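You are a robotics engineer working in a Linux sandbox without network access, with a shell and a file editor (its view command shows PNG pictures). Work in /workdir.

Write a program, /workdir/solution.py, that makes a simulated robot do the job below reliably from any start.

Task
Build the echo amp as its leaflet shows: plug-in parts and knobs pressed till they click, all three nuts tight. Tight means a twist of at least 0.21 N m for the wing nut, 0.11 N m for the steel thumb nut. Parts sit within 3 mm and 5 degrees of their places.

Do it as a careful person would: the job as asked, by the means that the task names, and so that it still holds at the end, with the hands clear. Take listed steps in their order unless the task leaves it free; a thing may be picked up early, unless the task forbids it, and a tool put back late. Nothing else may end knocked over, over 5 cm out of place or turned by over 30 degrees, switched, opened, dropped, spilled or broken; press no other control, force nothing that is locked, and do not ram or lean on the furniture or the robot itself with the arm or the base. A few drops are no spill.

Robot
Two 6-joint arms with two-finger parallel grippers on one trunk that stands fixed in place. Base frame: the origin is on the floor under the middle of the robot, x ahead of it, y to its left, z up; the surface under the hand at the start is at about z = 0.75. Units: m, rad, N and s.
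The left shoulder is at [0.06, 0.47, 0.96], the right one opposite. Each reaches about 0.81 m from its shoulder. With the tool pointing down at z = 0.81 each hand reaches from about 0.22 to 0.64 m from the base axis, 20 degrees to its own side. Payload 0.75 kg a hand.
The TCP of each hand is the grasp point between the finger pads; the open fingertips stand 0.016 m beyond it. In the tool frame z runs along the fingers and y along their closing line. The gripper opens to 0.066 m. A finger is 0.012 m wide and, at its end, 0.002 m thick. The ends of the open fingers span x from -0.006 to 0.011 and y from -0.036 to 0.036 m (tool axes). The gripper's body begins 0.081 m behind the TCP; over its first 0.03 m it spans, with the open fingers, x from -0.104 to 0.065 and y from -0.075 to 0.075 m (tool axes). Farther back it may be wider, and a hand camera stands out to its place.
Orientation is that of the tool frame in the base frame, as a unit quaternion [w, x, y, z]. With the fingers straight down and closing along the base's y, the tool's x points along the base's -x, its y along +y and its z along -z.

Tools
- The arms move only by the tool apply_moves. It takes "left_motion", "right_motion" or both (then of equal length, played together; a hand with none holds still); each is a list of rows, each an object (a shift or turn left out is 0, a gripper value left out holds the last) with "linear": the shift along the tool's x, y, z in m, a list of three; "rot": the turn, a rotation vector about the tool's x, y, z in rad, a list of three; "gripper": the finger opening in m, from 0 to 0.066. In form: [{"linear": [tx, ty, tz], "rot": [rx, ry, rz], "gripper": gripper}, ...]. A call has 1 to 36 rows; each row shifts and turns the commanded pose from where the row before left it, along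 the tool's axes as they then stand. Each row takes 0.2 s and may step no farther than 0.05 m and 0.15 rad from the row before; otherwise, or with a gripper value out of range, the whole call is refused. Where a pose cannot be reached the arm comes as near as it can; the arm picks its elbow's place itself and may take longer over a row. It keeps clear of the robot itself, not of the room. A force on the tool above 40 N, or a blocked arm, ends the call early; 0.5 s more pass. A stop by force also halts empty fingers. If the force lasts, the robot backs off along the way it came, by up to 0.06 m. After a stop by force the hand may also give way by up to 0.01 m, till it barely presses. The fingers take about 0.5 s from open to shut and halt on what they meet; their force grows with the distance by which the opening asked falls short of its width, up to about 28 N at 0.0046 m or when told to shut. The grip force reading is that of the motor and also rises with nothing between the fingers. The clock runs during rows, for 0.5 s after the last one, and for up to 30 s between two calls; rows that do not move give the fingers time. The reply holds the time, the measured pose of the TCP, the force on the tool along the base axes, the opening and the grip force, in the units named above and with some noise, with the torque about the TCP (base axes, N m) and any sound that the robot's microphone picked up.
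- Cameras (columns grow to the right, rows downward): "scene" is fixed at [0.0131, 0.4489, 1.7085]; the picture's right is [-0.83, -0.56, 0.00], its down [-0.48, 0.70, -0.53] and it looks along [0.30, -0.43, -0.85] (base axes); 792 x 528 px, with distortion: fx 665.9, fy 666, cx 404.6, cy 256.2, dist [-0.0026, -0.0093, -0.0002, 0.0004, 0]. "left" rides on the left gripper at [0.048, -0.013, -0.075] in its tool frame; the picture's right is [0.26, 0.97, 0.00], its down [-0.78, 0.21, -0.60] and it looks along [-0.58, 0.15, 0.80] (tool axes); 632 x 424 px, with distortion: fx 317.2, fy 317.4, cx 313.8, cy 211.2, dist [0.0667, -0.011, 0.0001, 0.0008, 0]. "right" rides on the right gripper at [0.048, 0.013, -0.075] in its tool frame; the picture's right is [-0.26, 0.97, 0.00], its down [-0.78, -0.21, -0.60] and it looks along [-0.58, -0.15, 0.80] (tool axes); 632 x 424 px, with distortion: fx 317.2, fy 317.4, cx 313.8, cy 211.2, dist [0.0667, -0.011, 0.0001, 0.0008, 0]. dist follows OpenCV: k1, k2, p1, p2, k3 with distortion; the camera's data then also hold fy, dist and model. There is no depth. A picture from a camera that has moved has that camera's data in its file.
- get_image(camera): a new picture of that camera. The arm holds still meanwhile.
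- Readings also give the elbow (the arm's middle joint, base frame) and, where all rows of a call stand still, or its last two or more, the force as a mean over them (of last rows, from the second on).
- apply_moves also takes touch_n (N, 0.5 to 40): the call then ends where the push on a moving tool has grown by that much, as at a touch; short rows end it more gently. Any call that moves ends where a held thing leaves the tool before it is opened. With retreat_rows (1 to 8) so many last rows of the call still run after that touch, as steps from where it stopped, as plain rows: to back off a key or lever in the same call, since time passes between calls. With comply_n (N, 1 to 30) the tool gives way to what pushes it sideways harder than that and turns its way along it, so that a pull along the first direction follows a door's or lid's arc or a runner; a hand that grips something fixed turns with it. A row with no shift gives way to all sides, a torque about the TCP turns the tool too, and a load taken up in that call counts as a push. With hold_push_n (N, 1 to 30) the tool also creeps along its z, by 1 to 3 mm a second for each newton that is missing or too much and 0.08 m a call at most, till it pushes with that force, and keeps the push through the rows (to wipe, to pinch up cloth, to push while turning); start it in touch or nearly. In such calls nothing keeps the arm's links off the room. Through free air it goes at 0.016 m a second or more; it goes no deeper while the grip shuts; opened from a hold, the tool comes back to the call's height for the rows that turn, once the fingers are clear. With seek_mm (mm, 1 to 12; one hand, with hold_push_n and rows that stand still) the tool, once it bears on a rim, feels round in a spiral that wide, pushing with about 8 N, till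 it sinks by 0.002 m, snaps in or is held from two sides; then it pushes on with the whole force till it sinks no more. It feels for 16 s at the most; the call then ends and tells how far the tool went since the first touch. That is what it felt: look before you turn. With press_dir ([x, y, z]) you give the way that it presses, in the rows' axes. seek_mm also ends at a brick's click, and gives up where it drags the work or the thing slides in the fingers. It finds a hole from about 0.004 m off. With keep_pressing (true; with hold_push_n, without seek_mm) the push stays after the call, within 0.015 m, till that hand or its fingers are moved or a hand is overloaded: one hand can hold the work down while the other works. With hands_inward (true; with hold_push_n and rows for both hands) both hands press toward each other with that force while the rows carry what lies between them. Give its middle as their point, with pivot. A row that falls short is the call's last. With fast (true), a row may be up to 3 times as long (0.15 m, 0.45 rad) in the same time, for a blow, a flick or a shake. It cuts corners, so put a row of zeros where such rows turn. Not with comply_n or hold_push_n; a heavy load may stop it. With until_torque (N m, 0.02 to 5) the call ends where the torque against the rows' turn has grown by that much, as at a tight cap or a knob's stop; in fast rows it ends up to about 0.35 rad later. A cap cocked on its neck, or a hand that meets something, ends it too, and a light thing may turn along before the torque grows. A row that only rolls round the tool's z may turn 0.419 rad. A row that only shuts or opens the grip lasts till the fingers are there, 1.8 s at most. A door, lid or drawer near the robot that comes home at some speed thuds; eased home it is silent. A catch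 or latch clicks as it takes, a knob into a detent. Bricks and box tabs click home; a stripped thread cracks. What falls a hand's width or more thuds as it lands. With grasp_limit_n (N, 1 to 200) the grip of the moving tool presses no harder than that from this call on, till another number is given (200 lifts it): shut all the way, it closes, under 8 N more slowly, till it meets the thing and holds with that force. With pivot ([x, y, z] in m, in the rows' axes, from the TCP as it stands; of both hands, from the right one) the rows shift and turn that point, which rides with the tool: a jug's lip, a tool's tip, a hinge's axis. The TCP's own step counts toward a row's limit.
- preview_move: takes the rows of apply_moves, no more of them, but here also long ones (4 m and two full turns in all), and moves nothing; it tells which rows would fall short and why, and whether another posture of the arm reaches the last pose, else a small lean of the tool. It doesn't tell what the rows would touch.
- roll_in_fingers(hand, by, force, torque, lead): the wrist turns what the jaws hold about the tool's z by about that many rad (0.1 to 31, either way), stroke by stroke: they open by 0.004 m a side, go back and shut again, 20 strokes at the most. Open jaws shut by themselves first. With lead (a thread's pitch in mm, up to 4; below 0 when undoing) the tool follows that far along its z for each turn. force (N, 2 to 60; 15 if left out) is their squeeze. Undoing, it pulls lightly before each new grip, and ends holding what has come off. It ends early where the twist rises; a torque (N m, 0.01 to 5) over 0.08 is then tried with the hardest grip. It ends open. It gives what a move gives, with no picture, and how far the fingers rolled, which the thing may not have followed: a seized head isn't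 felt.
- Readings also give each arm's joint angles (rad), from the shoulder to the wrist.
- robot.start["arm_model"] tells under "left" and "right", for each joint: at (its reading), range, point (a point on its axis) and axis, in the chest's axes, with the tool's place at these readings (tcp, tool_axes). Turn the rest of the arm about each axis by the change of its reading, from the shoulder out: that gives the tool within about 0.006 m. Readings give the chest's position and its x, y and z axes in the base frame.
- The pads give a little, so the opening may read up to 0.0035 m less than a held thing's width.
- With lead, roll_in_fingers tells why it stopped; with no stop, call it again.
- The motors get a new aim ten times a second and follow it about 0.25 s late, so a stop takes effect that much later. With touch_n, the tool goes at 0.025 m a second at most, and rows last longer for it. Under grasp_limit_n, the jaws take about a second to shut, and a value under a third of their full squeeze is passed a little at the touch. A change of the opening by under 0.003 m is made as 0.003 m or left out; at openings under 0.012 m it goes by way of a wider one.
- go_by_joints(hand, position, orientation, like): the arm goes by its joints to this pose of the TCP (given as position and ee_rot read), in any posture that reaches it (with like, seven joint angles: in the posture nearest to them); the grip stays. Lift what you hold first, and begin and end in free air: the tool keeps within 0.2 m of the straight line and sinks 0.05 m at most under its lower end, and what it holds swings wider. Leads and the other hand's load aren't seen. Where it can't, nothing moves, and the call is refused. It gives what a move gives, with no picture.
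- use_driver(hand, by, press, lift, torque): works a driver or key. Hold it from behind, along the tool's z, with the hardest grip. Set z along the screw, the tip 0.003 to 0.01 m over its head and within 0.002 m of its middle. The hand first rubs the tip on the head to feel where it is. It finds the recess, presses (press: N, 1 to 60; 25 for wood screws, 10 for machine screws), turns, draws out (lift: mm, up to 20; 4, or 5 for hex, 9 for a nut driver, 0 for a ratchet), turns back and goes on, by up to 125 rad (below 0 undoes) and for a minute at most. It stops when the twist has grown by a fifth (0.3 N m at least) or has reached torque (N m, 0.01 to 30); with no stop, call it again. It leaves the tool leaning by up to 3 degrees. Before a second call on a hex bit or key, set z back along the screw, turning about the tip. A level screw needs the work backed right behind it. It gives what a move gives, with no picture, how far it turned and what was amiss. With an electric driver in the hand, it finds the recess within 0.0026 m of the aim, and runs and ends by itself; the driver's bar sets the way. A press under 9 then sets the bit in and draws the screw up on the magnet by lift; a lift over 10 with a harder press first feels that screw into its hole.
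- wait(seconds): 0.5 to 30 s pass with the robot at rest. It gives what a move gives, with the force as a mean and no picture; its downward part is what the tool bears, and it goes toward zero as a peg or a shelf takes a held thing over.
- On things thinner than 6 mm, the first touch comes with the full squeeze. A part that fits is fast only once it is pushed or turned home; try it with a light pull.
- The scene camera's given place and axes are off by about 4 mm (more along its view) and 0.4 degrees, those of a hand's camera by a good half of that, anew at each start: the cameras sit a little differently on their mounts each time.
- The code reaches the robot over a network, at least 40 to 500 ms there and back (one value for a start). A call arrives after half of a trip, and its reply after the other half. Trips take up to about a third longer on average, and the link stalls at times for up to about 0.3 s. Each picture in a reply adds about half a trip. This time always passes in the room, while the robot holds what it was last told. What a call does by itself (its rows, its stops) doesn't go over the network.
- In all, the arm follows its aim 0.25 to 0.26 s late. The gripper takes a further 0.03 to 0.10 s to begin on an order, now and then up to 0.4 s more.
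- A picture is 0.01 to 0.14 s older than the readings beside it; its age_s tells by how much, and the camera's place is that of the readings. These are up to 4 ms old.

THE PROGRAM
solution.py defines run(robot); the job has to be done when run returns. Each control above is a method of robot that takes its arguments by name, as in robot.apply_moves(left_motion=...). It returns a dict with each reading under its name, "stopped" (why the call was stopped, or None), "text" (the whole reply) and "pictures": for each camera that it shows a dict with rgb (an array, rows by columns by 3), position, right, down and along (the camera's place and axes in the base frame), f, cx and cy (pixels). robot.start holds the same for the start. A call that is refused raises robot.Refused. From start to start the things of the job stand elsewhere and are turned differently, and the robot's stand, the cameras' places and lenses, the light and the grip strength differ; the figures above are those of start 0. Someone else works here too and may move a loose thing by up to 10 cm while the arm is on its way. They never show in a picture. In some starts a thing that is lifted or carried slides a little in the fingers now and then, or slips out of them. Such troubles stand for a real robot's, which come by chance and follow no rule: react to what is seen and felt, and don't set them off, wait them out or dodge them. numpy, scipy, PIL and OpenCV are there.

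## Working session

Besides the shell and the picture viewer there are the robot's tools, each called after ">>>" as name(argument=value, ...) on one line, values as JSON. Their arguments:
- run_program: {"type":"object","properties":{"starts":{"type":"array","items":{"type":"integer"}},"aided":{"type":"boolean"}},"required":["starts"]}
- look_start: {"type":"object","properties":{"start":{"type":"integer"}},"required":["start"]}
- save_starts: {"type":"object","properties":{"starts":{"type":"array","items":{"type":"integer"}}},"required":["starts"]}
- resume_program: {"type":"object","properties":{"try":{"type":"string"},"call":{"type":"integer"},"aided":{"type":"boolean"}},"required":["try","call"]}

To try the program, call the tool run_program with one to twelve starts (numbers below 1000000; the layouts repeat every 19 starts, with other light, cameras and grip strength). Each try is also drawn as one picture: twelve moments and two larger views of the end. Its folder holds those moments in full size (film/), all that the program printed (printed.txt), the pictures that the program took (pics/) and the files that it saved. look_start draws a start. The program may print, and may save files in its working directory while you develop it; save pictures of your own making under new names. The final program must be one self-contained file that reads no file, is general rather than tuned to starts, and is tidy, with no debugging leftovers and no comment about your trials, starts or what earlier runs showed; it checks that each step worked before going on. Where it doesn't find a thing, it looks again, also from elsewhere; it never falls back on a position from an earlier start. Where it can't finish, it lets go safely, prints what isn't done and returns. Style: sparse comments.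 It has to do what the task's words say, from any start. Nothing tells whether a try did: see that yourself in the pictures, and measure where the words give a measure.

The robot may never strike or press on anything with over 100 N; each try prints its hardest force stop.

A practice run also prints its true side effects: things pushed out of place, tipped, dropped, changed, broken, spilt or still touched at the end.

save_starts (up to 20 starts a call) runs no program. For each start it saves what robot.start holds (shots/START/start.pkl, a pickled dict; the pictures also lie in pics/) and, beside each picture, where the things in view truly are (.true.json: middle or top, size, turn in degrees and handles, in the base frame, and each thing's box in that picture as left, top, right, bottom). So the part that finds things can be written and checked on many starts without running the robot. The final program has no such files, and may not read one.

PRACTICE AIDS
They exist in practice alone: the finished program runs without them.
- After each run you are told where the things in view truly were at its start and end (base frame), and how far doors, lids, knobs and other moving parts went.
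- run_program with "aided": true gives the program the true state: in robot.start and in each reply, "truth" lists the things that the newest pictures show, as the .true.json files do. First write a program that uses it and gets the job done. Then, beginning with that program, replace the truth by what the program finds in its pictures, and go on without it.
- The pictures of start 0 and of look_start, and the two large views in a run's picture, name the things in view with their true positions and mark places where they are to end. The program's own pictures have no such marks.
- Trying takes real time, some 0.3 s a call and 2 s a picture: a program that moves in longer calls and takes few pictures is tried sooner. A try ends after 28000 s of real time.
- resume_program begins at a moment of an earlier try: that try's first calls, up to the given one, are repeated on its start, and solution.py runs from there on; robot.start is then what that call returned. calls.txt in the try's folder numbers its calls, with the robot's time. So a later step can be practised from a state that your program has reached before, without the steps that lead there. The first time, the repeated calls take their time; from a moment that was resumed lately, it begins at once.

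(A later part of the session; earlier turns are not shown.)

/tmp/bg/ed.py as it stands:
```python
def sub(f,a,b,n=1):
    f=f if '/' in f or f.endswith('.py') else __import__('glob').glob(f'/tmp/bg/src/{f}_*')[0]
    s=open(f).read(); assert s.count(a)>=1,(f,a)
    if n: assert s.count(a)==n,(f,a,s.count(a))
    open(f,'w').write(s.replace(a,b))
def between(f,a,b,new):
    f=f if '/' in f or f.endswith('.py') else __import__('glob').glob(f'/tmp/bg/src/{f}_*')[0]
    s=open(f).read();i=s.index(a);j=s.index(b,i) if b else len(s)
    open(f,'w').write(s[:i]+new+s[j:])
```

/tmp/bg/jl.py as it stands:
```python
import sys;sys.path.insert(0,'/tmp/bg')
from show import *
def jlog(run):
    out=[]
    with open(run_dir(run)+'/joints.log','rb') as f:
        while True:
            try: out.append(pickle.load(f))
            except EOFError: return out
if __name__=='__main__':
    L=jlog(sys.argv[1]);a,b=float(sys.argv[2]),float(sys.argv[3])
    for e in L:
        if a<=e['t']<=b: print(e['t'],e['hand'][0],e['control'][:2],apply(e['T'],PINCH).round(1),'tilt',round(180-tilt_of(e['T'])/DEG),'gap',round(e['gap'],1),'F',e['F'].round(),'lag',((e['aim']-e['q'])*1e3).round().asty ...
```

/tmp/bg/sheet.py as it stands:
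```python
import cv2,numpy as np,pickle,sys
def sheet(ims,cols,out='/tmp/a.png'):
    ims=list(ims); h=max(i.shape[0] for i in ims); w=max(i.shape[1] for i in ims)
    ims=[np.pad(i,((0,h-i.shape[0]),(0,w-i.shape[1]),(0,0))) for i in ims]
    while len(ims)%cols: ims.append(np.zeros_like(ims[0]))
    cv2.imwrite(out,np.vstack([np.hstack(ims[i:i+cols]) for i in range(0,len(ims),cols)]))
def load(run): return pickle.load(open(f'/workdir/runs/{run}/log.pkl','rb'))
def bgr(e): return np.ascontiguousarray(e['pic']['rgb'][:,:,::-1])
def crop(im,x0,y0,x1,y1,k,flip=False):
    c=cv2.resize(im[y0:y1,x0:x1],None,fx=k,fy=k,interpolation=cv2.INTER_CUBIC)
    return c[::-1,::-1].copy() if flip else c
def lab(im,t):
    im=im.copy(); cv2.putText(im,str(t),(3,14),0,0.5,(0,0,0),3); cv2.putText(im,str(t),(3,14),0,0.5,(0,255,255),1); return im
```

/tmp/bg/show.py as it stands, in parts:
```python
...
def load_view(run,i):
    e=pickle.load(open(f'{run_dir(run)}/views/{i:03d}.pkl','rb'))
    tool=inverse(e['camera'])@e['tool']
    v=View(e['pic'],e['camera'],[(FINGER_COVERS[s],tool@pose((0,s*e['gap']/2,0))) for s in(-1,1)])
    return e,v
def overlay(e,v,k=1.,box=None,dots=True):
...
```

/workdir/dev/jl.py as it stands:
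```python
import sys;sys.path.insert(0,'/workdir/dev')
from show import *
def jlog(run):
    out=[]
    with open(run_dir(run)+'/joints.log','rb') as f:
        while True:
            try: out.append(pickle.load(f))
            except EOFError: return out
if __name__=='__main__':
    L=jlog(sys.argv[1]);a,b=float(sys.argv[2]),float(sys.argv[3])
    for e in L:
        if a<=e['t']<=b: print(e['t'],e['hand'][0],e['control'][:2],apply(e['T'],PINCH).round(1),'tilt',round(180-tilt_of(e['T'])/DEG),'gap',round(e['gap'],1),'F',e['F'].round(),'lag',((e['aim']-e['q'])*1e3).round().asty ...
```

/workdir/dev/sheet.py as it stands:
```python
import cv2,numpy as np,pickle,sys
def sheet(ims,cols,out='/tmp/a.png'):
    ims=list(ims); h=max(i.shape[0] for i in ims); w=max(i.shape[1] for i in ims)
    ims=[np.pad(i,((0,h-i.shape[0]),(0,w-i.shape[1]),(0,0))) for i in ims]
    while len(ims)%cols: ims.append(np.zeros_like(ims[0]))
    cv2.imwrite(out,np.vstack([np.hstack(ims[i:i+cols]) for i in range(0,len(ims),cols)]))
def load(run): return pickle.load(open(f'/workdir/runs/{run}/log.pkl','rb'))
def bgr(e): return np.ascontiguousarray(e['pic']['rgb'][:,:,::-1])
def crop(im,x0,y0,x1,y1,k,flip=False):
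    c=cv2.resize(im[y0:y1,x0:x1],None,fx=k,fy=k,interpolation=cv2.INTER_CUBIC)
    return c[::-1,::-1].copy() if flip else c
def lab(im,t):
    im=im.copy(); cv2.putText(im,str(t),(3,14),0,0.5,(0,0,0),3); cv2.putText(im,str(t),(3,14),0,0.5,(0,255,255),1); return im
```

```bash
cd /workdir/dev; sed -n 215,370p src/p8_world.py; cat src/p7_find.py
```

```text
        arm.take_in(reply)
        arm.moved_to(camera_pose(picture) @ inverse(arm.mount))
        return self.view(arm, picture)

    def scans(self, shots, without=()):
        return [Scan(self.recall(shot), self.bodies(without)) for shot in shots]

    def sightings(self, shots):
        """Guesses at the chassis in single pictures of an arm whose errors are still unknown, the best first."""
        found = []
        for shot in shots:
            scan = Scan(self.recall(shot), [])
            found += [(merit, T, shot) for merit, T in find([scan], CHASSIS, CHASSIS.usual, PLAN[..., X] < 640, 2, UNCALIBRATED)[:1]]
            if found and found[-1][0] > 1.25:
                break
        return sorted((guess for guess in found if guess[0] > 0.75), key=lambda guess: -guess[0])

    def anchor(self, shots):
        """Finds the chassis, and by it the arms' largest errors."""
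        found = [self.sightings([shot for shot in shots if shot[0] is arm]) for arm in self.arms]
        pairs = [(a, b) for a, b in itertools.product(*found) if norm(twist_between(a[1], b[1]) * (1, 1, 1, 0, 0, 250)) < 120]
        if not pairs:
            raise Failed("the chassis is not in sight")
        pair = max(pairs, key=lambda pair: pair[0][0] + pair[1][0])
        chassis = self.add(CHASSIS, CHASSIS.resting(pair[0][1]), spread((60, 60, 1), (0.1, 0.1, 20)))
        for _, T, shot in pair:
            view, arm = self.recall(shot), shot[0]
            H = chassis.against(arm.camera)
            fit = view.track(chassis.shape, chassis.T, self.kalman.doubt(H), start=T)
            self.accept(view, arm, H, chassis.T, fit, spread(1, 0.5))
        self.study(shots, chassis)

    def study(self, shots, thing):
        """Measures a thing in all these pictures, the surest ones first."""
        for least in (0.8, 0.7, 0.55):
            shots = [shot for shot in shots if not self.measure(self.recall(shot), shot[0], thing, least=least)]

    def candidates(self, shots, scans, kind, count):
        """Guesses at things of a kind, as merit, pose and doubt. Near where one was lost, it may have fallen anyhow."""
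        cov, tips = (PROPPED if kind is TONE else LYING) + ROUGH, kind in self.lost and kind.shape.radius > 25
        found, guesses = find(scans, kind, kind.usual, self.searched, count + 2, cov), []
        if kind in self.lost:
            near, loose = norm(PLAN - self.lost[kind][:2]) < 160 + 80 * self.in_vain, self.loose()
            over_amp = [Scan(self.recall(shot), [(t.shape, t.T) for t in loose], self.bodies(loose)) for shot in shots]
            for rest in kind.rests:
                found += find(scans, kind, kind.poses([rest]), near & self.searched, count + 1, cov)
                if tips:
                    guesses += [(merit - 0.08, T, ASKEW) for merit, T in find_askew(over_amp, kind, rest, near, ASKEW)]
        for merit, T in found:
            rest = kind.resting(T)
            tipped = tips and norm(apply(T - rest, kind.shape.points)).max() > 6
            guesses.append((merit, T, ASKEW) if tipped else (merit, rest, cov - ROUGH * (0, 0, 1, 1, 1, 0)))
        return guesses

    def discover(self, shots, scans, kind):
        """Adds the missing things of a kind that the pictures show."""
        count, grey = KIT[kind] - len(self.all_of(kind)), np.ptp(kind.shape.colour[:3]) < 20
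        least = np.clip(1.07 - 0.07 * self.in_vain, 0.8, 1.0 if grey else 0.85)
        print("|" + kind.name[:4], end="")  # DEV
        for merit, T, cov in sorted(self.candidates(shots, scans, kind, count), key=first, reverse=True):
            middle = apply(T, kind.shape.middle)
            if all(norm(middle - thing.middle) > 12 for thing in self.things):  # DEV
                print(f" {merit:.2f}" + "a" * (cov is ASKEW) + "*" * int(count and merit > least), end="")  # DEV
            if count and merit > least and all(norm(middle - thing.middle) > 12 for thing in self.things):
                count -= 1
                thing = self.add(kind, T, cov)
                thing.askew = cov is ASKEW
                self.study([shots[k] for k in best_scans(self.scans(shots, self.things) if thing.askew else scans, kind.shape, T, 3)]
                           if kind.shape.radius < 50 else shots, thing)
                for scan in scans:
                    scan.leave_out([(thing.shape, thing.T)])

    def chart(self, scans, earlier):
        """Maps what stands on the table besides the kit. Earlier tours tell about the cells that show badly now."""
        self.counts = tally(scans) + 0.3 * earlier
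        heights = relief(*self.counts, self.bodies())
        self.searched = (heights >= TABLE_Z) & (heights <= TABLE_Z + CLUTTER) & (PLAN[..., X] > TABLE_EDGE - 10)
        cells = [np.clip((Room.CORNER[k] + np.arange(Room.SIZE[k]) - PLAN[0, 0, k]) / PACE + 0.5, 0, PLAN.shape[k] - 1)
                 for k in (X, Y)]
        self.ground = heights[np.ix_(*(axis.astype(int) for axis in cells))]
        for thing in self.things:
            if thing.perched:
                Room.stamp(self.ground, apply(thing.T, thing.shape.footprint(-6 if thing.kind is MAIN else 4)))

    def confirm(self, shots, scans, thing, least=0.6):
        """Tells whether the best pictures show the thing where it is believed to be."""
        seen = [self.measure(self.recall(shots[k]), shots[k][0], thing, SHOVED if thing.mounted else SET_DOWN, least)
                for k in best_scans(scans, thing.shape, thing.T, 4)]
        print("   unconfirmed", thing.name, seen) if 2 * sum(seen) < len(seen) else None  # DEV
        return 2 * sum(seen) >= len(seen)

    def track_down(self, shots, scans, mark):
        """Finds the amp again by one of its parts, after it has been shoved."""
        chassis, before = self.chassis, self.chassis.T
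        for _, T in find(scans, mark.kind, mark.kind.usual, norm(PLAN - mark.middle[:2]) < 200, 3, PROPPED + ROUGH):
            T = T if T[:3, X] @ before[:3, X] > 0 else swivelled(T, mark.shape)
            chassis.reset(None, CHASSIS.resting(T @ inverse(mark.T) @ chassis.T), HAULED)
            self.study(shots, mark)
            if self.confirm(shots, scans, mark):
                return
        chassis.reset(None, before, HAULED)

    def review(self, shots):
        """Makes sure of the amp, and forgets the loose things that are no longer where they were."""
        for shot in shots:
            self.bearings(self.recall(shot), shot[0])
        loose, scans = self.loose(), self.scans(shots, self.things)
        mark = next(mark for kind in LARGE_MARKS for mark in self.all_of(kind) if mark.mounted)
        if not self.confirm(shots, scans, mark):
            if len(loose) == len(self.things) - 1:
                return self.things.clear()
            self.track_down(shots, scans, mark)
        scans = self.scans(shots, loose)
        for thing in loose:
            if not self.confirm(shots, scans, thing):
                self.forget(thing)

    def search_sites(self, shots):
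        """Looks whether lost parts stand at the sites that they were brought to."""
        for site in self.sites:
            if site.arm and not site.part and site.kind in self.missing():
                thing = self.add(site.kind, raised(site.T, 3 * (site.torque > 0)), spread((1, 1, 3), (1, 1, 10)))
                if self.confirm(shots, self.scans(shots, self.things), thing, 0.7) and site.miss(thing)[0] < 3:
                    site.adopt(thing, site.miss(thing)[1], SEATED)
                    site.done = not (site.clicks or site.torque) and site.miss(thing)[1] < 2
                else:
                    self.things.remove(thing)

    def take_stock(self, shots):
        """Finds the kit in the pictures of a tour, the large parts first, as they teach the arms' errors."""
        for arm in self.arms:
            arm.gain = np.median([View(picture, camera_pose(picture)).gain for taker, _, picture in shots if taker is arm], 0)
        if self.things:
            self.review(shots)
        if not self.things:
            self.anchor(shots)
            self.counts = 0
        for kind in self.missing():
            if kind.shape.radius > 50:
                self.discover(shots, self.scans(shots), kind)
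        scans, earlier = self.scans(shots), self.counts
        self.chart(scans, earlier)
        for _ in range(2):
            for kind in self.missing():
                self.discover(shots, scans, kind)
            self.chart(scans, earlier)
        self.search_sites(shots)
        self.in_vain = self.in_vain + 1 if self.missing() else 0

    def missing(self):
        return [kind for kind, count in KIT.items() if len(self.all_of(kind)) < count]


# ---------------------------------------------------------------- finding things

PACE = 2.0
CLUTTER = 12.0
PLAN = np.stack(np.meshgrid(np.arange(240, 800, PACE), np.arange(-800, 700, PACE), indexing="ij"), -1).astype(np.float32)


def resemblance(shades, shape):
    """How much shades look like a body, and how much they speak against its edge being near."""
    strange, like = strangeness(shades), likeness(shades, shape.colour)
    return strange * like, strange * (0.35 + 0.65 * like if shape.colour[3] > 0 else like)


class Scan:
    """A view that is searched for things not yet known. It leaves out what known bodies cover, but not the backdrop."""

    def __init__(self, view, bodies, backdrop=()):
        self.view, self.bodies = view, list(backdrop)
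        self.open = 1 - cv2.dilate(view.cover([]), np.ones((9, 9))).astype(np.float32)
        self.leave_out(bodies)

    def leave_out(self, bodies):
        self.bodies += bodies
        self.open *= 1 - cv2.dilate(self.view.cover(bodies), np.ones((5, 5)))

    def plan(self, height):
        """The picture laid over the table's plan at this height: which cells it shows, and their shades."""
        camera, lens = np.float32(self.view.camera), self.view.lens
        drop, way = camera[Z, 3] - np.float32(TABLE_Z + height), PLAN - camera[:2, 3]
        local = way @ camera[:2, :3] - drop * camera[Z, :3]
        steep = way[..., X] ** 2 + way[..., Y] ** 2 < (1.5 * drop) ** 2
        seen = steep & (np.maximum(np.abs(local[..., X]), 1.5 * np.abs(local[..., Y])) < 1.1 * local[..., Z])
        pixels = np.full(PLAN.shape, -9, np.float32)
        pixels[seen] = lens.project(local[seen])
        shown = sample(self.open, pixels) > 0.99
        return shown, shade(sample(self.view.rgb, pixels)[shown] * self.view.gain)

    def window(self, shape, T, widen):
        """A coarse grid of pixels round a body, with their shades and whether they are open."""
        middle = apply(inverse(self.view.camera), apply(T, shape.middle))
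        pace = max(1.0, shape.radius * self.view.lens.focal[0] / middle[Z] / 18)
        half = int(widen * shape.radius * self.view.lens.focal[0] / middle[Z] / pace) + 4
        pixels = pixel_grid(*(u + pace * np.arange(-half, half + 1) for u in self.view.lens.project(middle)))
        return pixels, self.view.shades(pixels), sample(self.open, pixels)

    def stencil(self, shape, T, rays):
        """The body's colours in a window, its silhouette and a band round that."""
        _, index, colours = self.view.render(rays.reshape(-1, 3), [(shape, T)])
        inside = np.float32(index >= 0).reshape(rays.shape[:2])
        band = cv2.dilate(inside, np.ones((7, 7))) - cv2.dilate(inside, np.ones((3, 3)))
        return colours.reshape(*inside.shape, 4), inside, band

    def slide(self, shape, poses):
        """Shifts each pose along the table to where its silhouette fits best. Returns merits and poses."""
        pixels, shades, shown = self.window(shape, poses[0], 1.9)
        edge = len(pixels) // 5
        rays = self.view.rays(pixels[edge:-edge, edge:-edge])
        own, clutter = (np.float32(values * shown) for values in resemblance(shades, shape))
        found = []
        for T in poses:
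            colours, inside, band = self.stencil(shape, T, rays)
            weight = np.float32(inside * (0.25 + likeness(shade(colours), shape.colour)))
            merits = [cv2.matchTemplate(a, b, cv2.TM_CCORR) for a, b in
                      ((own, weight), (shown, weight), (clutter, band), (shown, band))]
            merits = merits[0] / (0.7 * merits[1] + 0.3 * weight.sum() + 1) - merits[2] / (merits[3] + 0.2 * band.sum() + 1)
            middle, best = apply(T, shape.middle), np.unravel_index(merits.argmax(), merits.shape)
            pixel = self.view.project(middle) + pixels[best] - pixels[edge, edge]
            found.append((merits.max(), shifted(T, self.view.on_level(pixel, middle[Z]) - middle)))
        return found

    def judge(self, shape, T):
        """How well the body explains its pixels, and how much of it is in sight."""
        pixels, shades, shown = self.window(shape, T, 1.05)
        colours, inside, band = self.stencil(shape, T, self.view.rays(pixels))
        strange = strangeness(shades)
        agreement = np.where(colours[..., 3] > 0, 0.3 + 0.7 * strange, strange) * likeness(shades, colours)
        clutter = resemblance(shades, shape)[1]
        merit = np.average(agreement, weights=inside * shown + 1e-6) - np.average(clutter, weights=band * shown + 1e-6)
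        return merit, (inside * shown).sum() / (inside.sum() + 1)

    def sharpness(self, shape, T):
        """How good a look this view gives of the body."""
        middle = apply(T, shape.middle)
        if not self.view.shows(middle):
            return 0.0
        pixels, _, shown = self.window(shape, T, 1.05)
        inside = self.stencil(shape, T, self.view.rays(pixels))[1]
        in_sight, size = (inside * shown).sum() / (inside.sum() + 1), np.sqrt(inside.sum()) * norm(pixels[0, 1] - pixels[0, 0])
        return in_sight ** 3 * size * unit(self.view.camera[:3, 3] - middle)[Z]


def seeds(scans, shape, height, allowed, count):
    """Points of the table where a patch of the body's colour and size shows."""
    sums = np.zeros((3, *PLAN.shape[:2]), np.float32)
    for scan in scans:
        shown, shades = scan.plan(height)
        sums[:, shown] += (*resemblance(shades, shape), np.ones(len(shades)))
    size = 0.3 * np.sqrt(np.sort(shape.high - shape.low)[1:].prod()) / PACE
    own, clutter = (cv2.GaussianBlur(sums[k], (0, 0), sigma) / (cv2.GaussianBlur(sums[2], (0, 0), sigma) + 0.2)
                    for k, sigma in ((0, size), (1, 2.2 * size)))
    merit = allowed * own * (1 - clutter) ** 3
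    peaks = np.argwhere((merit == cv2.dilate(merit, np.ones((7, 7)))) & (merit > 0.005))
    return [np.r_[PLAN[i, j], TABLE_Z] for i, j in sorted(peaks, key=lambda peak: -merit[tuple(peak)])[:count]]


def best_scans(scans, shape, T, count):
    sharpness = np.array([scan.sharpness(shape, T) for scan in scans])
    return [k for k in np.argsort(-sharpness)[:count] if sharpness[k] > 0.15 * sharpness.max()]


def swivelled(T, shape, angle=np.pi):
    middle = apply(T, shape.middle)
    return shifted(spin(angle) @ shifted(T, -middle), middle)


def examine(scans, shape, T, cov):
    """Fits a guess to these views. Returns its merit and its pose."""
    for scan in scans:
        fit = scan.view.track(shape, T, cov, scan.bodies, 14 if shape.radius > 50 else 6)
        if fit.share > 0.45:
            T, cov = fit.T, np.linalg.inv(np.linalg.inv(cov) + 0.1 * fit.share ** 8 * fit.info)
    rows = []
    for scan in scans:
        fit = scan.view.track(shape, T, spread(1.5, 0.7), scan.bodies)
        rows.append((*scan.judge(shape, fit.T), fit.share))
    colours, in_sight, edges = np.transpose(rows)
    return (colours + edges) @ in_sight ** 2 / (in_sight @ in_sight + 0.15), T


def leads(scans, shape, lies, allowed, count):
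    """For each likely spot its best views, and for the first two of these the poses that suit them."""
    for point in seeds(scans, shape, apply(lies[-1], shape.heart)[Z], allowed, count):
        poses = shifted(lies, point)
        near = [scans[k] for k in best_scans(scans, shape, poses[0], 4)]
        guesses = [sorted(scan.slide(shape, poses), key=first, reverse=True)[:3] for scan in near[:2]]
        if guesses and max(guess[0][0] for guess in guesses) > 0:
            yield near, np.array([[T for _, T in guess] for guess in guesses])


def find(scans, kind, lies, allowed, count, cov):
    """The best candidates for a kind of part that lies in one of these ways, as merit and pose."""
    shape, found = kind.shape, []

    def best_of(near, poses):
        return max((examine(near, shape, T, cov) for T in poses), key=first)

    tried = [(best_of(near, poses[:, 0])[0], near, poses.reshape(-1, 4, 4))
             for near, poses in leads(scans, shape, lies, allowed, count if shape.radius > 50 else 4 * count + 4)]
    for _, near, poses in sorted(tried, key=first, reverse=True)[:count]:
        best = best_of(near, poses)
        for _ in range(3 if best[0] > 0.5 else 0):
            rest = kind.resting(best[1])
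            near = [scans[k] for k in best_scans(scans, shape, rest, 4)] or near
            before, best = best[0], best_of(near, [rest, swivelled(rest, shape)] if len(kind.turns) == 1 else [rest])
            if best[0] < before + 0.04:
                break
        found.append(best)
    return sorted(found, key=first, reverse=True)


def find_askew(scans, kind, rest, allowed, cov):
    """Candidates for a part that lies on top of other things, tipped away from this rest."""
    shape, guesses, found = kind.shape, [], []

    def overlap(near, T):
        sunk = max(TABLE_Z - 3 - apply(T, shape.points)[:, Z].min(), 0)
        return np.mean([scan.judge(shape, T)[0] for scan in near]) - sunk / 50

    def tipped(T, steps):
        middle = apply(T, shape.middle)
        return nudged(pose(middle), steps * (8, 8, 8, 0.25, 0.25, 0.25)) @ shifted(T, -middle)

    for height in (7, 27):
        for near, poses in leads(scans, shape, raised(kind.poses([rest]), height), allowed, 2):
            guesses.append(max(((overlap(near, T), near, T) for T in poses.reshape(-1, 4, 4)), key=first))
    for _, near, guess in sorted(guesses, key=first, reverse=True)[:2]:
        steps = minimize(lambda steps: -overlap(near, tipped(guess, steps)), np.zeros(6), method="Nelder-Mead",
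                         options={"initial_simplex": np.eye(7, 6) - 0.15, "maxfev": 250}).x
        T = examine(near, shape, tipped(guess, steps), cov)[1]
        found += [examine(near, shape, T @ spin(angle), cov) for angle in (0, np.pi)]
    return found


def morph(cells, operation, size):
    disc = cv2.getStructuringElement(cv2.MORPH_ELLIPSE, (int(size / PACE) | 1,) * 2)
    return cv2.morphologyEx(cells.astype(np.uint8), operation, disc) > 0


def patch_areas(cells):
    """For each marked cell, the area of the patch that it belongs to."""
    _, labels, stats, _ = cv2.connectedComponentsWithStats(cells.astype(np.uint8))
    return cells * stats[labels, cv2.CC_STAT_AREA] * PACE ** 2


def tally(scans):
    """For each cell of the plan, how often it shows, and how often as bare table."""
    counts = np.zeros((2, *PLAN.shape[:2]))
    for scan in scans:
        cells, shades = scan.plan(2)
        counts[:, cells] += np.ones(len(shades)), 1 - strangeness(shades)
    return counts


def relief(shown, bare, bodies):
    """Heights over the plan of what is no part of the kit: low clutter, the leaning leaflet and the wall."""
    areas = patch_areas(morph(bare > 0.5 * shown, cv2.MORPH_OPEN, 26))
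    clear = np.argwhere(areas > 0.15 * areas.max())
    table, known = np.zeros((2, *PLAN.shape[:2]), np.uint8)
    cv2.fillConvexPoly(table, cv2.convexHull(clear[:, ::-1].astype(np.int32)), 1)
    for shape, T in bodies:
        corners = (apply(T, np.vstack(shape.hulls))[:, :2] - PLAN[0, 0]) / PACE
        cv2.fillConvexPoly(known, cv2.convexHull(corners[:, ::-1].round().astype(np.int32)), 1)
    odd = patch_areas((bare < 0.3 * shown) & (table > 0) & ~morph(known, cv2.MORPH_DILATE, 8)) > 50
    tall = odd & morph(morph(odd, cv2.MORPH_OPEN, 66), cv2.MORPH_DILATE, 30)
    behind = np.maximum.accumulate(tall & (PLAN[..., X] > 400), axis=0).cumsum(0) * PACE
    heights = np.where(table > 0, TABLE_Z + CLUTTER * odd, TABLE_Z - 1)
    heights = np.maximum(heights, (behind > 0) * (TABLE_Z + np.minimum(CLUTTER + behind / 0.215, 320)))
    heights[0], heights[int(np.percentile(clear[:, 0], 99)):] = TABLE_Z - 1, 1500
    return heights.astype(np.float32)
```

```bash
cd /workdir/dev; cat src/pA_job.py; sed -n 193,305p src/p2_parts.py; cat src/p4_filter.py | sed -n 30,83p
```

```text
# ---------------------------------------------------------------- the job

# Where a hand goes to survey its side of the table: x, y, z, yaw and lean in degrees.
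TOUR = ([(320, 120, 1090, 0, 8)] + [(270, y, 960, 0, 0) for y in (20, 190, 360, 520)]
        + [(400, y, 950, 0, 12) for y in (450, 250, 70)]
        + [(480, y, 970, 90, 18) for y in (130, 250, 370)] + [(480, y, 970, -90, 18) for y in (400, 280, 160)])


class Job(Bench):
    def __init__(self, robot):
        super().__init__(robot)
        self.tours = 0

    def survey(self):
        """Tours the table with both hand cameras, each time along another way."""
        shots, offset = [], about(Z, 2.4 * self.tours) @ (30, 0, -15) * (self.tours > 0)
        self.tours += 1
        for arm in self.arms:
            side = np.sign(arm.shoulder[Y])
            for x, y, z, yaw, lean in TOUR:
                R = about(Y, -lean * DEG) @ about(Z, side * (yaw + offset[Y] / 2) * DEG) @ DOWN
                self.travel(arm, pose((x, side * y, z) + offset, R), 66)
                shots.append((arm, arm.reply, arm.picture()))
        self.keep(shots)  # DEV
        try:
            self.take_stock(shots)
        finally:
            for arm in self.arms:
                arm.pause()

    def toll(self, site, shifts):
        """How awkward it is for either arm to bring its part to a site, with the chassis shifted in these ways."""
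        kind, room, tolls = site.kind, self.room(self.things), []
        for arm in self.arms:
            far = norm((site.T[:3, 3] + shifts - arm.shoulder)[:, :2]) + 20 * (kind is HOOD)
            handed = all(norm((thing.place - arm.shoulder)[:2]) > 700 for thing in self.all_of(kind))
            tolls.append((np.maximum(far - 550, 0) / 30) ** 2 + 50 * (site.torque > 0) * (far > 580)
                         + handed * (1.5 + kind.shape.radius / 25))
            if kind.shape.radius > 50 and self.all_of(kind):
                tools = kind.tools[(kind.fines < MAKESHIFT) & (tilt_of(kind.tools) > 2.4)]
                widths = kind.widths[(kind.fines < MAKESHIFT) & (tilt_of(kind.tools) > 2.4)]
                there = grasp_costs(room, arm, shifted(site.T, shifts)[:, None] @ tools, widths, 2.0).min(1)
                here = grasp_costs(room, arm, self.all_of(kind)[0].T @ kind.tools, kind.widths, 0.3).min()
                tolls[-1] += 50 * np.isinf(there) + kind.shape.radius / 8 * np.isinf(here)
        return np.min(tolls, 0)

    def berth(self, chassis):
        """The shift of the chassis that brings its sites best into reach, and the loose things in its way."""
        shifts = np.array([(x, y, 0) for x in range(-220, 50, 10) for y in range(-150, 160, 10)], float)
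        steps = np.linspace(0, 1, 13)[:, None, None, None]
        movable = [thing for thing in self.loose() if thing.kind.perch < 2]
        sole = apply(chassis.T, chassis.shape.footprint(0, 18))
        free = self.room(movable + [chassis]).free_radius(sole + steps * shifts[:, None]).min(2)
        clear = (free[2:] >= np.clip(free[0] - 1, 2, 10)).all(0) | ~shifts.any(1)
        shifts, hinders = shifts[clear], []
        cost = norm(shifts) / 80 + np.maximum(16 - free[-1, clear], 0) / 8 + 0.7 * shifts.any(1)
        cost += sum(self.toll(site, shifts) for site in self.sites)
        for thing in movable:
            points = apply(inverse(chassis.T), apply(thing.T, thing.shape.points) - steps * shifts[:, None])
            gap = (np.abs(points[..., :2]) - chassis.shape.high[:2]).max(-1).min(2)
            hinders.append((gap < np.minimum(gap[0] - 1, 12)).any(0) | (gap[-1] < 14) & (thing.kind is not HOOD))
            cost += {TONE: 3, HOOD: 8}.get(thing.kind, 1) * hinders[-1]
        best = cost.argmin()
        print("   berth", shifts[best], round(cost[best], 1), [thing.name for thing, hinder in zip(movable, hinders) if hinder[best]])  # DEV
        return shifts[best], [thing for thing, hinder in zip(movable, hinders) if hinder[best]]

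    def make_room(self):
        """Clears the way and slides the chassis to where both hands reach it."""
        chassis = self.chassis
        for _ in range(3):
            shift, hindrances = self.berth(chassis)
            lane = apply(chassis.T, chassis.shape.footprint(20))
            self.clear_away(hindrances, [np.r_[lane, lane + shift]])
            if not shift.any():
                return
            self.haul(chassis, shifted(chassis.T, shift))

    def pick(self, site):
        """The part for a site. Like parts are shared out from right to left."""
        spare = sorted((thing for thing in self.loose() if thing.kind is site.kind), key=lambda thing: thing.place[Y])
        places = sorted(other.T[Y, 3] for other in self.sites if other.kind is site.kind and not other.part)
        if not spare:
            screens = [thing for thing in self.loose() if thing.kind is HOOD and self.in_vain == 2]
            self.clear_away(screens, [apply(hood.T, hood.shape.footprint(-30)) for hood in screens])
            raise Failed(f"no {site.kind.name} is in sight")
        for thing in spare:
            if site.miss(thing)[0] < 12:
                return thing
        return spare[min(places.index(site.T[Y, 3]), len(spare) - 1)]

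    def fill(self, site):
        """Does one step of the leaflet. A part that will not click is taken out, and turned over if it may be upside down."""
        thing = site.part or self.pick(site)
        if site.kind is HOOD and not site.part:
            self.make_way(thing, site.T)
        for _ in range(3):
            if not site.part:
                self.insert(thing, site)
            if site.torque:
                self.screw(site)
            elif site.clicks and not site.done:
                self.push_home(site)
            if site.done:
                return self.reseat(site)
            site.disown()
            if not site.clicks:
                break
            if thing.two_way:
                thing.local = thing.local @ site.kind.flip
        raise Failed(f"the {site.kind.name} is not seated")

    def reseat(self, site):
        """Presses the plug-in parts round a site again if one was heard to come loose."""
        if "pop" in site.arm.heard:
            for other in self.sites:
                if other.clicks and other.done and norm(other.T[:3, 3] - site.T[:3, 3]) < 45:
                    other.done = False
                    self.push_home(other)
                    other.done = True

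    def work(self):
        """Goes on from where the job stands."""
        self.survey()
        if not any(site.part for site in self.sites):
            if self.missing():
                self.survey()
            self.sites = leaflet(self.chassis)
            self.make_room()
        for site in self.undone():
            self.fill(site)

    def undone(self):
        return [site for site in self.sites if not site.done]

    def build(self):
        """Works till the amp is built or the same step has gone wrong several times."""
        for arm in self.arms:
            self.measure_fingers(arm, self.robot.start["pictures"][arm.name])
        setbacks = []
        while setbacks.count(len(self.undone())) < 5:
            try:
                return self.work()
            except Failed as trouble:
                print(f"Setback: {trouble}.")
                setbacks.append(len(self.undone()))
                for arm in self.arms:
                    if not arm.parked:
                        self.free(arm)
                for thing in self.loose() if self.sites and setbacks.count(setbacks[-1]) > 1 else ():
                    if thing.kind is self.undone()[0].kind:
                        self.forget(thing)


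def run(robot):
    job = Job(robot)
    job.build()
    for arm in job.arms:
        with suppress(Failed):
            job.park(arm)
    undone = [site.kind.name for site in job.undone()] if job.sites else ["everything"]
    print("Not done: " + ", ".join(undone) + "." if undone else "The amp is built.")
TIP = 16.0
PINCH = np.array([3.0, 0.0, 11.0])
DOWN = np.diag([-1.0, 1.0, -1.0])
YAWS = spin(np.arange(24) * np.pi / 12)
MAKESHIFT = 5.0
LEANS = (0, 8, -8, 16, -16, 24, -24, 32, -32, 40, -40, 48, -48)


Pinch = namedtuple("Pinch", "point heading width fine cant slack floor", defaults=(0, 0, 9, None))
Grip = namedtuple("Grip", "T width fine slack")


def skewed(point, width, length):
    """Pinches that meet a block's faces at a slant. It turns toward them by some angle as the fingers shut."""
    return [Pinch(point, heading, np.abs(about(Z, heading * DEG)[X, :2]) @ (width, length), MAKESHIFT)
            for heading in (-62, -28, 28, 62)]


class Kind:
    """A sort of part.

    It stands on a perch or, if it lies, may lie on its side; falls are the axes and angles by which it can end up tipped.
    Let go at the teeter angle, it rights itself. The badge holds silver points of its top, and plain points.
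    """

    def __init__(self, name, shape, turns, pinches, lies=False, falls=(), teeter=0, weight=0, ahead=3, perch=0, badge=None):
        self.name, self.shape, self.lies, self.weight = name, shape, lies, weight
        self.ahead, self.perch, self.badge = ahead, perch, badge
        self.turns, self.flip = spin(np.arange(turns) * 2 * np.pi / turns), self.tipped(X, 180)
        self.rests = [np.eye(4)] + [self.tipped(*fall) for fall in [(X, 90)] * lies + list(falls)]
        self.teeters = [self.tipped(X, angle) for angle in (-teeter, teeter) if teeter]
        self.usual = raised(self.poses(self.rests[:1 + lies]), perch)
        self.grips = []
        for pinch in pinches:
            self.add(self.rests[0], pinch, (0, 180)[:1 + turns % 2], LEANS[:9 if lies else None])
            if len(self.rests) > 1 and turns > 1 and pinch.fine < MAKESHIFT:
                self.add(self.flip, pinch, (0,), LEANS[:5])
            for rest in self.rests[1:]:
                if tilt_of(rest) < 2.5 and abs((rest @ spin(pinch.heading * DEG))[Z, X]) < 0.1:
                    self.add(rest, pinch)
        if lies:
            width, _, length = shape.high - shape.low
            self.add(self.rests[1], Pinch(shape.middle, 90, length, 1), leans=LEANS[:1 if turns > 2 else None])
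            for pinch in skewed(shape.middle, width, length):
                self.add(self.rests[1], pinch)
        self.tools, self.widths, self.fines, _ = (np.array(column) for column in zip(*self.grips))

    def tipped(self, axis, angle):
        R = about(axis, angle * DEG)
        return pose(-(np.vstack(self.shape.hulls) @ R[Z]).min() * UP, R)

    def add(self, rest, pinch, flips=(0, 180), leans=LEANS):
        """Adds grips whose fingertips stay above the part's floor and the table."""
        outline = [(-2, 0, TIP), (8, 0, TIP), (-7, 0, 1), (11, 0, 1)]
        for flip, lean in itertools.product(flips, leans):
            R = about(Z, (pinch.heading + flip - 90) * DEG) @ DOWN @ about(X, pinch.cant * DEG) @ about(Y, lean * DEG)
            from_below = R[:, Z] @ rest[:3, Z] > 0.1
            point = apply(self.flip, pinch.point) if from_below else pinch.point
            T = pose(apply(rest, point) - R @ (self.ahead, 0, PINCH[Z]), R)
            if pinch.floor and from_below:
                continue
            if pinch.floor:
                T = shifted(T, max(pinch.floor - apply(inverse(rest) @ T, outline)[:, Z].min(), 0) * rest[:3, Z])
            T = raised(T, max(0.8 - self.perch * (rest is self.rests[0]) - apply(T, outline)[:, Z].min(), 0))
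            self.grips.append(Grip(inverse(rest) @ T, pinch.width, pinch.fine, pinch.slack))

    def poses(self, rests):
        """The distinct ways to turn the part in these rests, with its middle over the origin."""
        poses = np.concatenate([YAWS[:24 // len(self.turns) if abs(rest[Z, Z]) > 0.9 else 24] @ rest for rest in rests])
        return shifted(poses, poses[:, :3, :3] @ self.shape.middle * (-1, -1, 0))

    def resting(self, T):
        """The nearest pose in which the part rests."""
        rest = max(self.rests, key=lambda rest: rest[Z, :3] @ T[Z, :3])
        level = TABLE_Z + self.perch * (rest is self.rests[0] and T[Z, 3] > TABLE_Z + self.perch / 2 - 1)
        rest = spin(yaw_of(T @ inverse(rest))) @ rest
        return shifted(rest, (*(apply(T, self.shape.middle) - apply(rest, self.shape.middle))[:2], level))


CHASSIS = Kind("chassis", chassis_shape(), 1, [Pinch((0, -46, 22), 0, 8), Pinch((0, -46, 22), 90, 24, 1.5)])
RING = Kind("ring transformer", ring_shape(), 24, [Pinch((0, 0, 13), 0, 56)], falls=[(X, 90)], teeter=34, weight=2.0)
DISC = Kind("clamp disc", disc_shape(), 24, [Pinch((0, 0, 7.8), 0, 16)])
WING = Kind("wing nut", wing_shape(), 2, [Pinch((0, 0, 8), 90, 13), Pinch((0, 0, 9), 0, 32, 2)]
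            + [Pinch((0, 0, 8), 90 + off, 13.5, MAKESHIFT + (off / 30) ** 2) for off in (-42, -25, 25, 42)]
            + [Pinch((0, 0, 9), off, 31.5, MAKESHIFT + 1) for off in (-17, 17)],
            falls=[(X, 90)], ahead=1.0)
TONE = Kind("tone board", tone_shape(), 1, [Pinch((x, 0, 9.5), 90, 13.5, slack=5, floor=4.3) for x in (-19, 19)]
            + [Pinch((x, -1.5, 9.5), 0, 13.5, abs(x) / 19, slack=4.5, floor=4.3) for x, _ in SHAFTS]
            + [Pinch((x, 0, 22), 0, 6, MAKESHIFT + (x / 30) ** 2, floor=15) for x, _ in SHAFTS],
            falls=[(X, -103), (X, 103)], teeter=39, perch=1.0)
MAIN = Kind("main board", main_shape(), 1, [Pinch((14, 0, 2.5), 90, 56), Pinch((14, 0.5, 6), 90, 54, 1.5, floor=1.4),
                                            Pinch((-12, -0.5, 7.6), 0, 11.5, 3, slack=5, floor=2.3)]
            + [Pinch((14, 0, -0.4), 90, 56, 0.5, cant) for cant in (-8, 8)], perch=11.0)
CAP = Kind("capacitor", cap_shape(), 24, [Pinch((0, 0, 17), 0, 16)], lies=True,
           badge=([(x, y, 26) for x in (-2, 2) for y in (-2, 2)], [(x, 7, z) for x in (-3, 3) for z in (6, 20)]))
RELAY = Kind("relay", relay_shape(), 2, [Pinch((0, 0, 12), 0, 15), Pinch((0, 0, 12), 90, 19)]
             + skewed((0, 0, 10), 15, 19), falls=[(X, 90), (Y, 90)])
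FUSE = Kind("fuse", fuse_shape(), 2, [Pinch((0, 0, 12), 0, 19), Pinch((0, 0, 12), 90, 5)], lies=True,
            badge=([(x, 0, 17) for x in (-5.6, -4.4, 4.4, 5.6)], [(x, 0, 17) for x in (-1.5, -0.5, 0.5, 1.5)]))
SINK = Kind("heat sink", sink_shape(), 2, [Pinch((0, 0, 21), 0, 40), Pinch((0, 0, 24), 90, 14)], lies=True)
MODULE_PINCHES = [Pinch((0, 0, 22), 0, 5), Pinch((0, 0, 24), 90, 24)]
BLUE_MODULE = Kind("blue module", module_shape(BLUE, BLACK), 2, MODULE_PINCHES, falls=[(Y, 92)], perch=4.0)
RED_MODULE = Kind("red module", module_shape(RED, SILVER), 2, MODULE_PINCHES, falls=[(Y, 92)], perch=4.0)
RACK = rack_shape()
HOOD = Kind("hood", hood_shape(), 1, [Pinch((0, 6, 83), 90, 9)], weight=2.5)
NUT = Kind("thumb nut", nut_shape(), 24, [Pinch((0, 0, 6.5), 0, 14)], falls=[(X, 90)], ahead=1.0)
KNOB = Kind("knob", knob_shape(), 24, [Pinch((0, 0, 9), 0, 19)], falls=[(X, 90), (X, 180)],
            badge=([(x, y, 16) for x in (-3, 3) for y in (-3, 3)], [(x, 8.5, z) for x in (-4, 4) for z in (4, 11)]))
# In the order in which they are looked for.
KIT = {HOOD: 1, MAIN: 1, TONE: 1, RING: 1, SINK: 1, DISC: 1, BLUE_MODULE: 1, RED_MODULE: 1, RELAY: 1, CAP: 2, FUSE: 1,
       KNOB: 4, WING: 1, NUT: 2}


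        F = np.eye(len(self.cov))
        F[slot] = rows
        self.cov = F @ self.cov @ F.T
        self.cov[slot, slot] += noise


class Frame:
    """A pose that rides on a parent frame, or stands in the room."""

    def __init__(self, kalman, parent, local, cov):
        self.kalman, self.parent, self.local = kalman, parent, local
        self.slot = kalman.add(self, cov)

    @property
    def T(self):
        return self.parent.T @ self.local if self.parent else self.local

    @property
    def place(self):
        return self.T[:3, 3]

    def axes(self):
        return np.kron(np.eye(2), self.parent.T[:3, :3] if self.parent else np.eye(3))

    def jacobian(self):
        J = np.zeros((6, len(self.kalman.cov)))
        if self.parent:
            J = lever(self.parent.place, self.place) @ self.parent.jacobian()
        J[:, self.slot] += self.axes()
        return J

    def against(self, other, point=None):
        """How the state moves this frame as seen from the other: a twist about point, in room axes."""
        point = self.place if point is None else point
        J = lever(self.place, point) @ self.jacobian()
        return J - lever(other.place, point) @ other.jacobian() if other else J

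    def correct(self, step):
        self.local = nudged(self.local, step)

    def attach(self, parent):
        rows, T = self.against(parent), self.T
        self.parent, self.local = parent, inverse(parent.T) @ T if parent else T
        self.kalman.remap(self.slot, self.axes().T @ rows, 0)

    def reset(self, parent, local, cov):
        self.parent, self.local = parent, local
        self.kalman.remap(self.slot, 0, cov)

    def loosen(self, cov):
        """Adds doubt, given in room axes."""
        self.kalman.cov[self.slot, self.slot] += self.axes().T @ cov @ self.axes()
```

```bash
cd /workdir/dev; cat ed.py; for x in "250 ===== 7" "244 ===== 7" "254 ===== 7"; do set -- $x; echo "--- $1"; sed -n "/===== 7 /,/===== 8 /p" ../runs/067_start$1/log.txt | cut -c1-190 | grep -v "^  v.*main\|SAVED\|^$" | head -32; done
```

```text
def sub(f,a,b,n=1):
    f=f if '/' in f or f.endswith('.py') else __import__('glob').glob(f'/workdir/dev/src/{f}_*')[0]
    s=open(f).read(); assert s.count(a)>=1,(f,a)
    if n: assert s.count(a)==n,(f,a,s.count(a))
    open(f,'w').write(s.replace(a,b))
def between(f,a,b,new):
    f=f if '/' in f or f.endswith('.py') else __import__('glob').glob(f'/workdir/dev/src/{f}_*')[0]
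    s=open(f).read();i=s.index(a);j=s.index(b,i) if b else len(s)
    open(f,'w').write(s[:i]+new+s[j:])
--- 250
===== 7 fuse
  v56 r top fuse [-0.25] 0.82
PLAN fuse right grip 126 24.603904891247268 tilt 32 at [ 675. -235.  752.] stop (array([ 392., -388.,  752.]), 90) 26.7
   tight fuse [-0.7 -0.3 -0.1]
  v57 r|fuse NO 0.06/4 0.0 0.0
FAIL Failed('the fuse is not in the fingers as it was') check_grip:1983 < lift:2191 < fetch:2202 < insert:2264 < fill:2464 < work:2496
Setback: the fuse is not in the fingers as it was.
  v58 r|fuse NO 0.13/10 0.0 0.0
===== 7 fuse
  v59 r top fuse [-0.25] 0.87
PLAN fuse right grip 14 19.0 tilt 0 at [ 402. -387.  752.] stop (array([ 392., -388.,  752.]), 90) 10.8
  v60 r|fuse 0.77/54 0.7 1.8
  v61 r|fuse 0.77/54 0.1 1.1
  v62 r|fuse 0.82/77 2.8 0.1
PLAN fuse right grip 23 19.0 tilt 40 at [ 394. -386.  752.] stop (array([ 420., -370.,  750.]), 0) 9.3
  v63 r|fuse 0.91/69 0.5 1.2
  v64 r|fuse 0.85/52 0.2 0.9
  v65 r|fuse 0.90/101 1.4 0.8
PLAN fuse right grip 0 19.0 tilt 0 at [ 420. -371.  750.] stop None 0.0
  v66 r|fuse 0.66/54 0.8 0.6
   enter 0 0 [0.33 6.48] [0.11 0.82] [0. 0. 0.] [1.5 2.  6.5]
   press 7 [ 6.8  8.4 15.8] -0.3 
    #738 go t=1175.0  ['heard: snap']
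   press 10 [ 8.9 11.8 18. ] -1.2 heard: snap
   seat [ 0.35 -0.45]
   left True [0.81 0.03]
===== 8 relay
--- 244
===== 7 fuse
  v70 r top fuse [0.39] 0.99
PLAN fuse right grip 115 24.603904891247268 tilt 40 at [ 609. -294.  752.] stop (array([ 428., -158.,  752.]), 90) 25.8
  v71 r|fuse 0.87/77 0.3 0.2
  v72 r|fuse 0.95/84 0.1 2.4
    #802 go t=1436.7 stopped (right hand): the force on the tool passed its limit at 40 N (the readings are fro []
FAIL Overloaded('stopped (right hand): the force on the tool passed its limit at 40 N (the readings are from after the stop); the commanded pose is now the measured one') call:1037 < go:1078
Setback: stopped (right hand): the force on the tool passed its limit at 40 N (the readings are from after the stop); the commanded pose is now the measured one.
===== 7 fuse
  v73 r top fuse [0.46] 0.98
PLAN fuse right grip 23 19.0 tilt 40 at [ 452. -173.  752.] stop (array([430.,  50., 750.]), 0) 12.1
   tight fuse [-1.  -0.2  0.2]
  v74 r|fuse 0.92/72 0.7 1.6
  v75 r|fuse 0.95/76 0.2 3.6
  v76 r|fuse 0.93/105 1.1 0.8
PLAN fuse left grip 0 19.0 tilt 0 at [431.  49. 750.] stop None 0.0
  v77 l|fuse 0.74/63 0.2 0.3
   enter 0 1 [0.57 8.49] [0.9  0.19] [0. 0. 0.] [ 0.  -0.3  6.5]
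    #919 go t=1653.2  ['heard: snap']
   press 7 [ 4.5 -6.4 15. ] -1.2 heard: snap
   seat [ 0.84 -1.15]
   left True [0.1 0. ]
===== 8 relay
--- 254
===== 7 fuse
  v56 r top fuse [-0.27] 0.92
PLAN fuse right grip 116 24.603904891247268 tilt 40 at [ 696. -254.  752.] stop (array([ 401., -340.,  752.]), 90) 24.7
  v57 r|fuse 0.70/60 0.2 0.6
  v58 r|fuse 0.94/82 0.2 0.7
  v59 r|fuse 0.97/95 3.4 0.6
PLAN fuse right grip 23 19.0 tilt 40 at [ 403. -337.  752.] stop (array([ 410., -340.,  750.]), 0) 9.3
  v60 r|fuse 0.99/74 0.4 0.2
  v61 r|fuse 0.88/64 0.2 0.9
  v62 r|fuse 0.98/111 2.8 1.7
PLAN fuse right grip 0 19.0 tilt 0 at [ 411. -338.  750.] stop None 0.0
  v63 r|fuse 0.74/60 1.4 0.5
   enter 0 0 [0.24 6.11] [0.26 0.58] [0. 0. 0.] [0.8 1.9 5.7]
   press 7 [ 6.4  7.8 16. ] -0.1 
    #572 go t=667.1  ['heard: snap']
   press 10 [ 4.   5.6 16.9] -0.8 heard: snap
   seat [ 1.18 -0.3 ]
   left True [0.62 0.03]
===== 8 relay
```

```bash
cd /workdir/dev; cat > _t.py <<'EOF'
from show import *
sheet([lab(overlay(*load_view(r,i),2,(190,30,440,250)),f'{r[-3:]} {i}') for r,i in (('067_start250',57),('067_start250',58),('067_start254',57),('067_start244',71),('067_start244',72),('067_start243',86))],3)
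EOF
python3 _t.py; python3 jl.py 067_start244 1425 1442 | cut -c1-150; sed -n "/===== 10 /,/===== 11 /p" ../runs/067_start243/log.txt | cut -c1-190 | head -22;  sed -n "/===== 8 /,/===== 9 /p" ../runs/067_start246/log.txt | cut -c1-190 | head -22
```

```text
1429.9 r ap [ 419.2 -158.5  884.2] tilt 40 gap 22.9 F [ 7. 10. -4.] lag [  3 -29   1  -9   0  -2] fuse 
1432.2 r ap [ 418.8 -159.2  782. ] tilt 40 gap 22.9 F [-3. -4.  4.] lag [  1  -6  -7 -12  -1   6] fuse 
1434.0 r go [ 419.7 -157.   782.5] tilt 40 gap 22.9 F [ 4.  6. -1.] lag [ -3 -17   4 -12  -6   4] fuse 
1435.2 r go [ 419.6 -158.6  763. ] tilt 38 gap 22.9 F [-6. -7.  5.] lag [ -2  -3 -17   5  -1   0] fuse 
1436.7 r go [ 419.2 -158.   758.2] tilt 38 gap 0.0 F [-1. -0.  2.] lag [0 0 0 0 0 0] fuse stopped (right hand): the force on the tool passed its limit
1438.0 r wa [ 419.1 -158.   758.3] tilt 38 gap 0.0 F [-1.  1.  0.] lag [0 0 0 0 0 0] fuse 
1439.4 r wa [ 419.1 -158.   758.3] tilt 38 gap 0.0 F [-1. -0. -0.] lag [ 0  1  0 -1  0  0] fuse 
1440.5 r ap [ 419.1 -157.9  758.3] tilt 38 gap 9.9 F [-0. -0. -0.] lag [ 0  1  0 -1  0  0]  
1441.8 r go [ 419.1 -157.7  798.4] tilt 38 gap 10.0 F [ 7.  9. -6.] lag [  1 -31   2  -2   6  -2]  
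===== 10 capacitor
  v78 r top capacitor [0.3] 0.97
PLAN capacitor right grip 39 16.0 tilt 48 at [ 513. -427.  758.] stop (array([ 540., -420.,  750.]), 0) 7.8
  v79 r|capac 0.95/87 0.7 0.8
  v80 r|capac 0.87/81 0.1 0.0
  v81 r|capac 0.92/92 0.4 0.1
PLAN capacitor right grip 0 16.0 tilt 0 at [ 540. -420.  750.] stop None 0.0
  v82 r|capac 0.92/92 0.5 0.2
  v83 r|main  0.76/470 0.3 0.0|chass 0.85/219 0.1 0.0|tone  0.79/114 0.1 0.0|capac 0.91/92 0.1 0.1
  v84 r|main  0.74/393 0.3 0.0|chass 0.82/152 0.1 0.0|tone  0.78/79 0.1 0.0|capac 0.71/83 0.1 0.0
   enter 0 1 [0.55 7.86] [1.39 2.5 ] [0. 0. 0.] [ 4.2  5.4 16.1]
  v85 r|main  0.71/372 0.1 0.0|chass 0.80/148 0.1 0.0|tone  0.77/82 0.1 0.0|capac NO 0.20/28 0.0 0.0

FAIL Failed('the capacitor is not in the fingers as it was') check_grip:1983 < enter:2234 < insert:2266 < fill:2464 < work:2496
SAVED f2 call 797 t 1086.8
Setback: the capacitor is not in the fingers as it was.
  v86 r|capac 0.83/93 5.2 0.1
SAVED s10_2 call 872 t 1191.2
===== 10 capacitor
PLAN capacitor right grip 0 16.0 tilt 0 at [ 541. -415.  750.] stop None 0.0
  v87 r|capac 0.91/87 1.1 0.6
  v88 r|main  0.68/483 0.2 0.0|chass 0.88/126 0.1 0.0|tone  0.89/82 0.0 0.0|capac 0.90/89 0.1 0.1
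===== 8 relay
PLAN relay right grip 1 15.0 tilt 8 at [ 528. -230.  750.] stop None 1.6
  v73 r|relay 0.79/50 1.1 1.6
  v74 r|main  0.69/368 5.6 0.1|chass 0.95/45 0.2 0.1|relay 0.93/59 0.1 1.1
  v75 r|main  NO 0.12/66 0.0 0.0|chass 0.90/40 1.0 0.0|relay 0.86/55 0.1 0.2
    REFUSED 732 go_by_joints it found no way there; nothing moved [0.96 1.31 0.   0.25 0.09 1.71 1.18]
   enter 0 4 [17.48  7.99] [24.15 -1.91] [0. 0. 0.] [ -9.7 -13.8  10.4]
    REFUSED 734 go_by_joints it found no way there; nothing moved [0.96 1.31 0.   0.24 0.09 1.72 1.18]
    REFUSED 736 go_by_joints it found no way there; nothing moved [0.96 1.32 0.   0.26 0.08 1.71 1.18]
   press 7 [-1.9 -3.4 19.7] -0.1 
    REFUSED 738 go_by_joints it found no way there; nothing moved [0.96 1.33 0.   0.27 0.07 1.71 1.18]
   press 10 [-4.8 -7.  23.1] -0.0 
    REFUSED 740 go_by_joints it found no way there; nothing moved [0.96 1.33 0.   0.27 0.07 1.71 1.18]
   press 13 [ -9.2 -12.7  25.7] -0.1 
    REFUSED 742 go_by_joints it found no way there; nothing moved [0.96 1.34 0.   0.28 0.06 1.71 1.18]
    #743 ap t=1030.9  ['right hand out of reach, approached as far as the arm can: row 1 (row 1: joint 2 at its end (1 is at the shoulder); short by 0.006 m and 0.017 rad)']
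   press 16 [ -8.  -11.6  26.9] -0.1 
  v76 r|main  0.71/224 3.1 1.0|chass 1.00/40 0.4 0.0|relay 0.96/54 0.1 0.2

FAIL Failed('the relay has slipped off its socket') insert:2276 < fill:2464 < work:2496
SAVED f2 call 744 t 1030.9
Setback: the relay has slipped off its socket.
```

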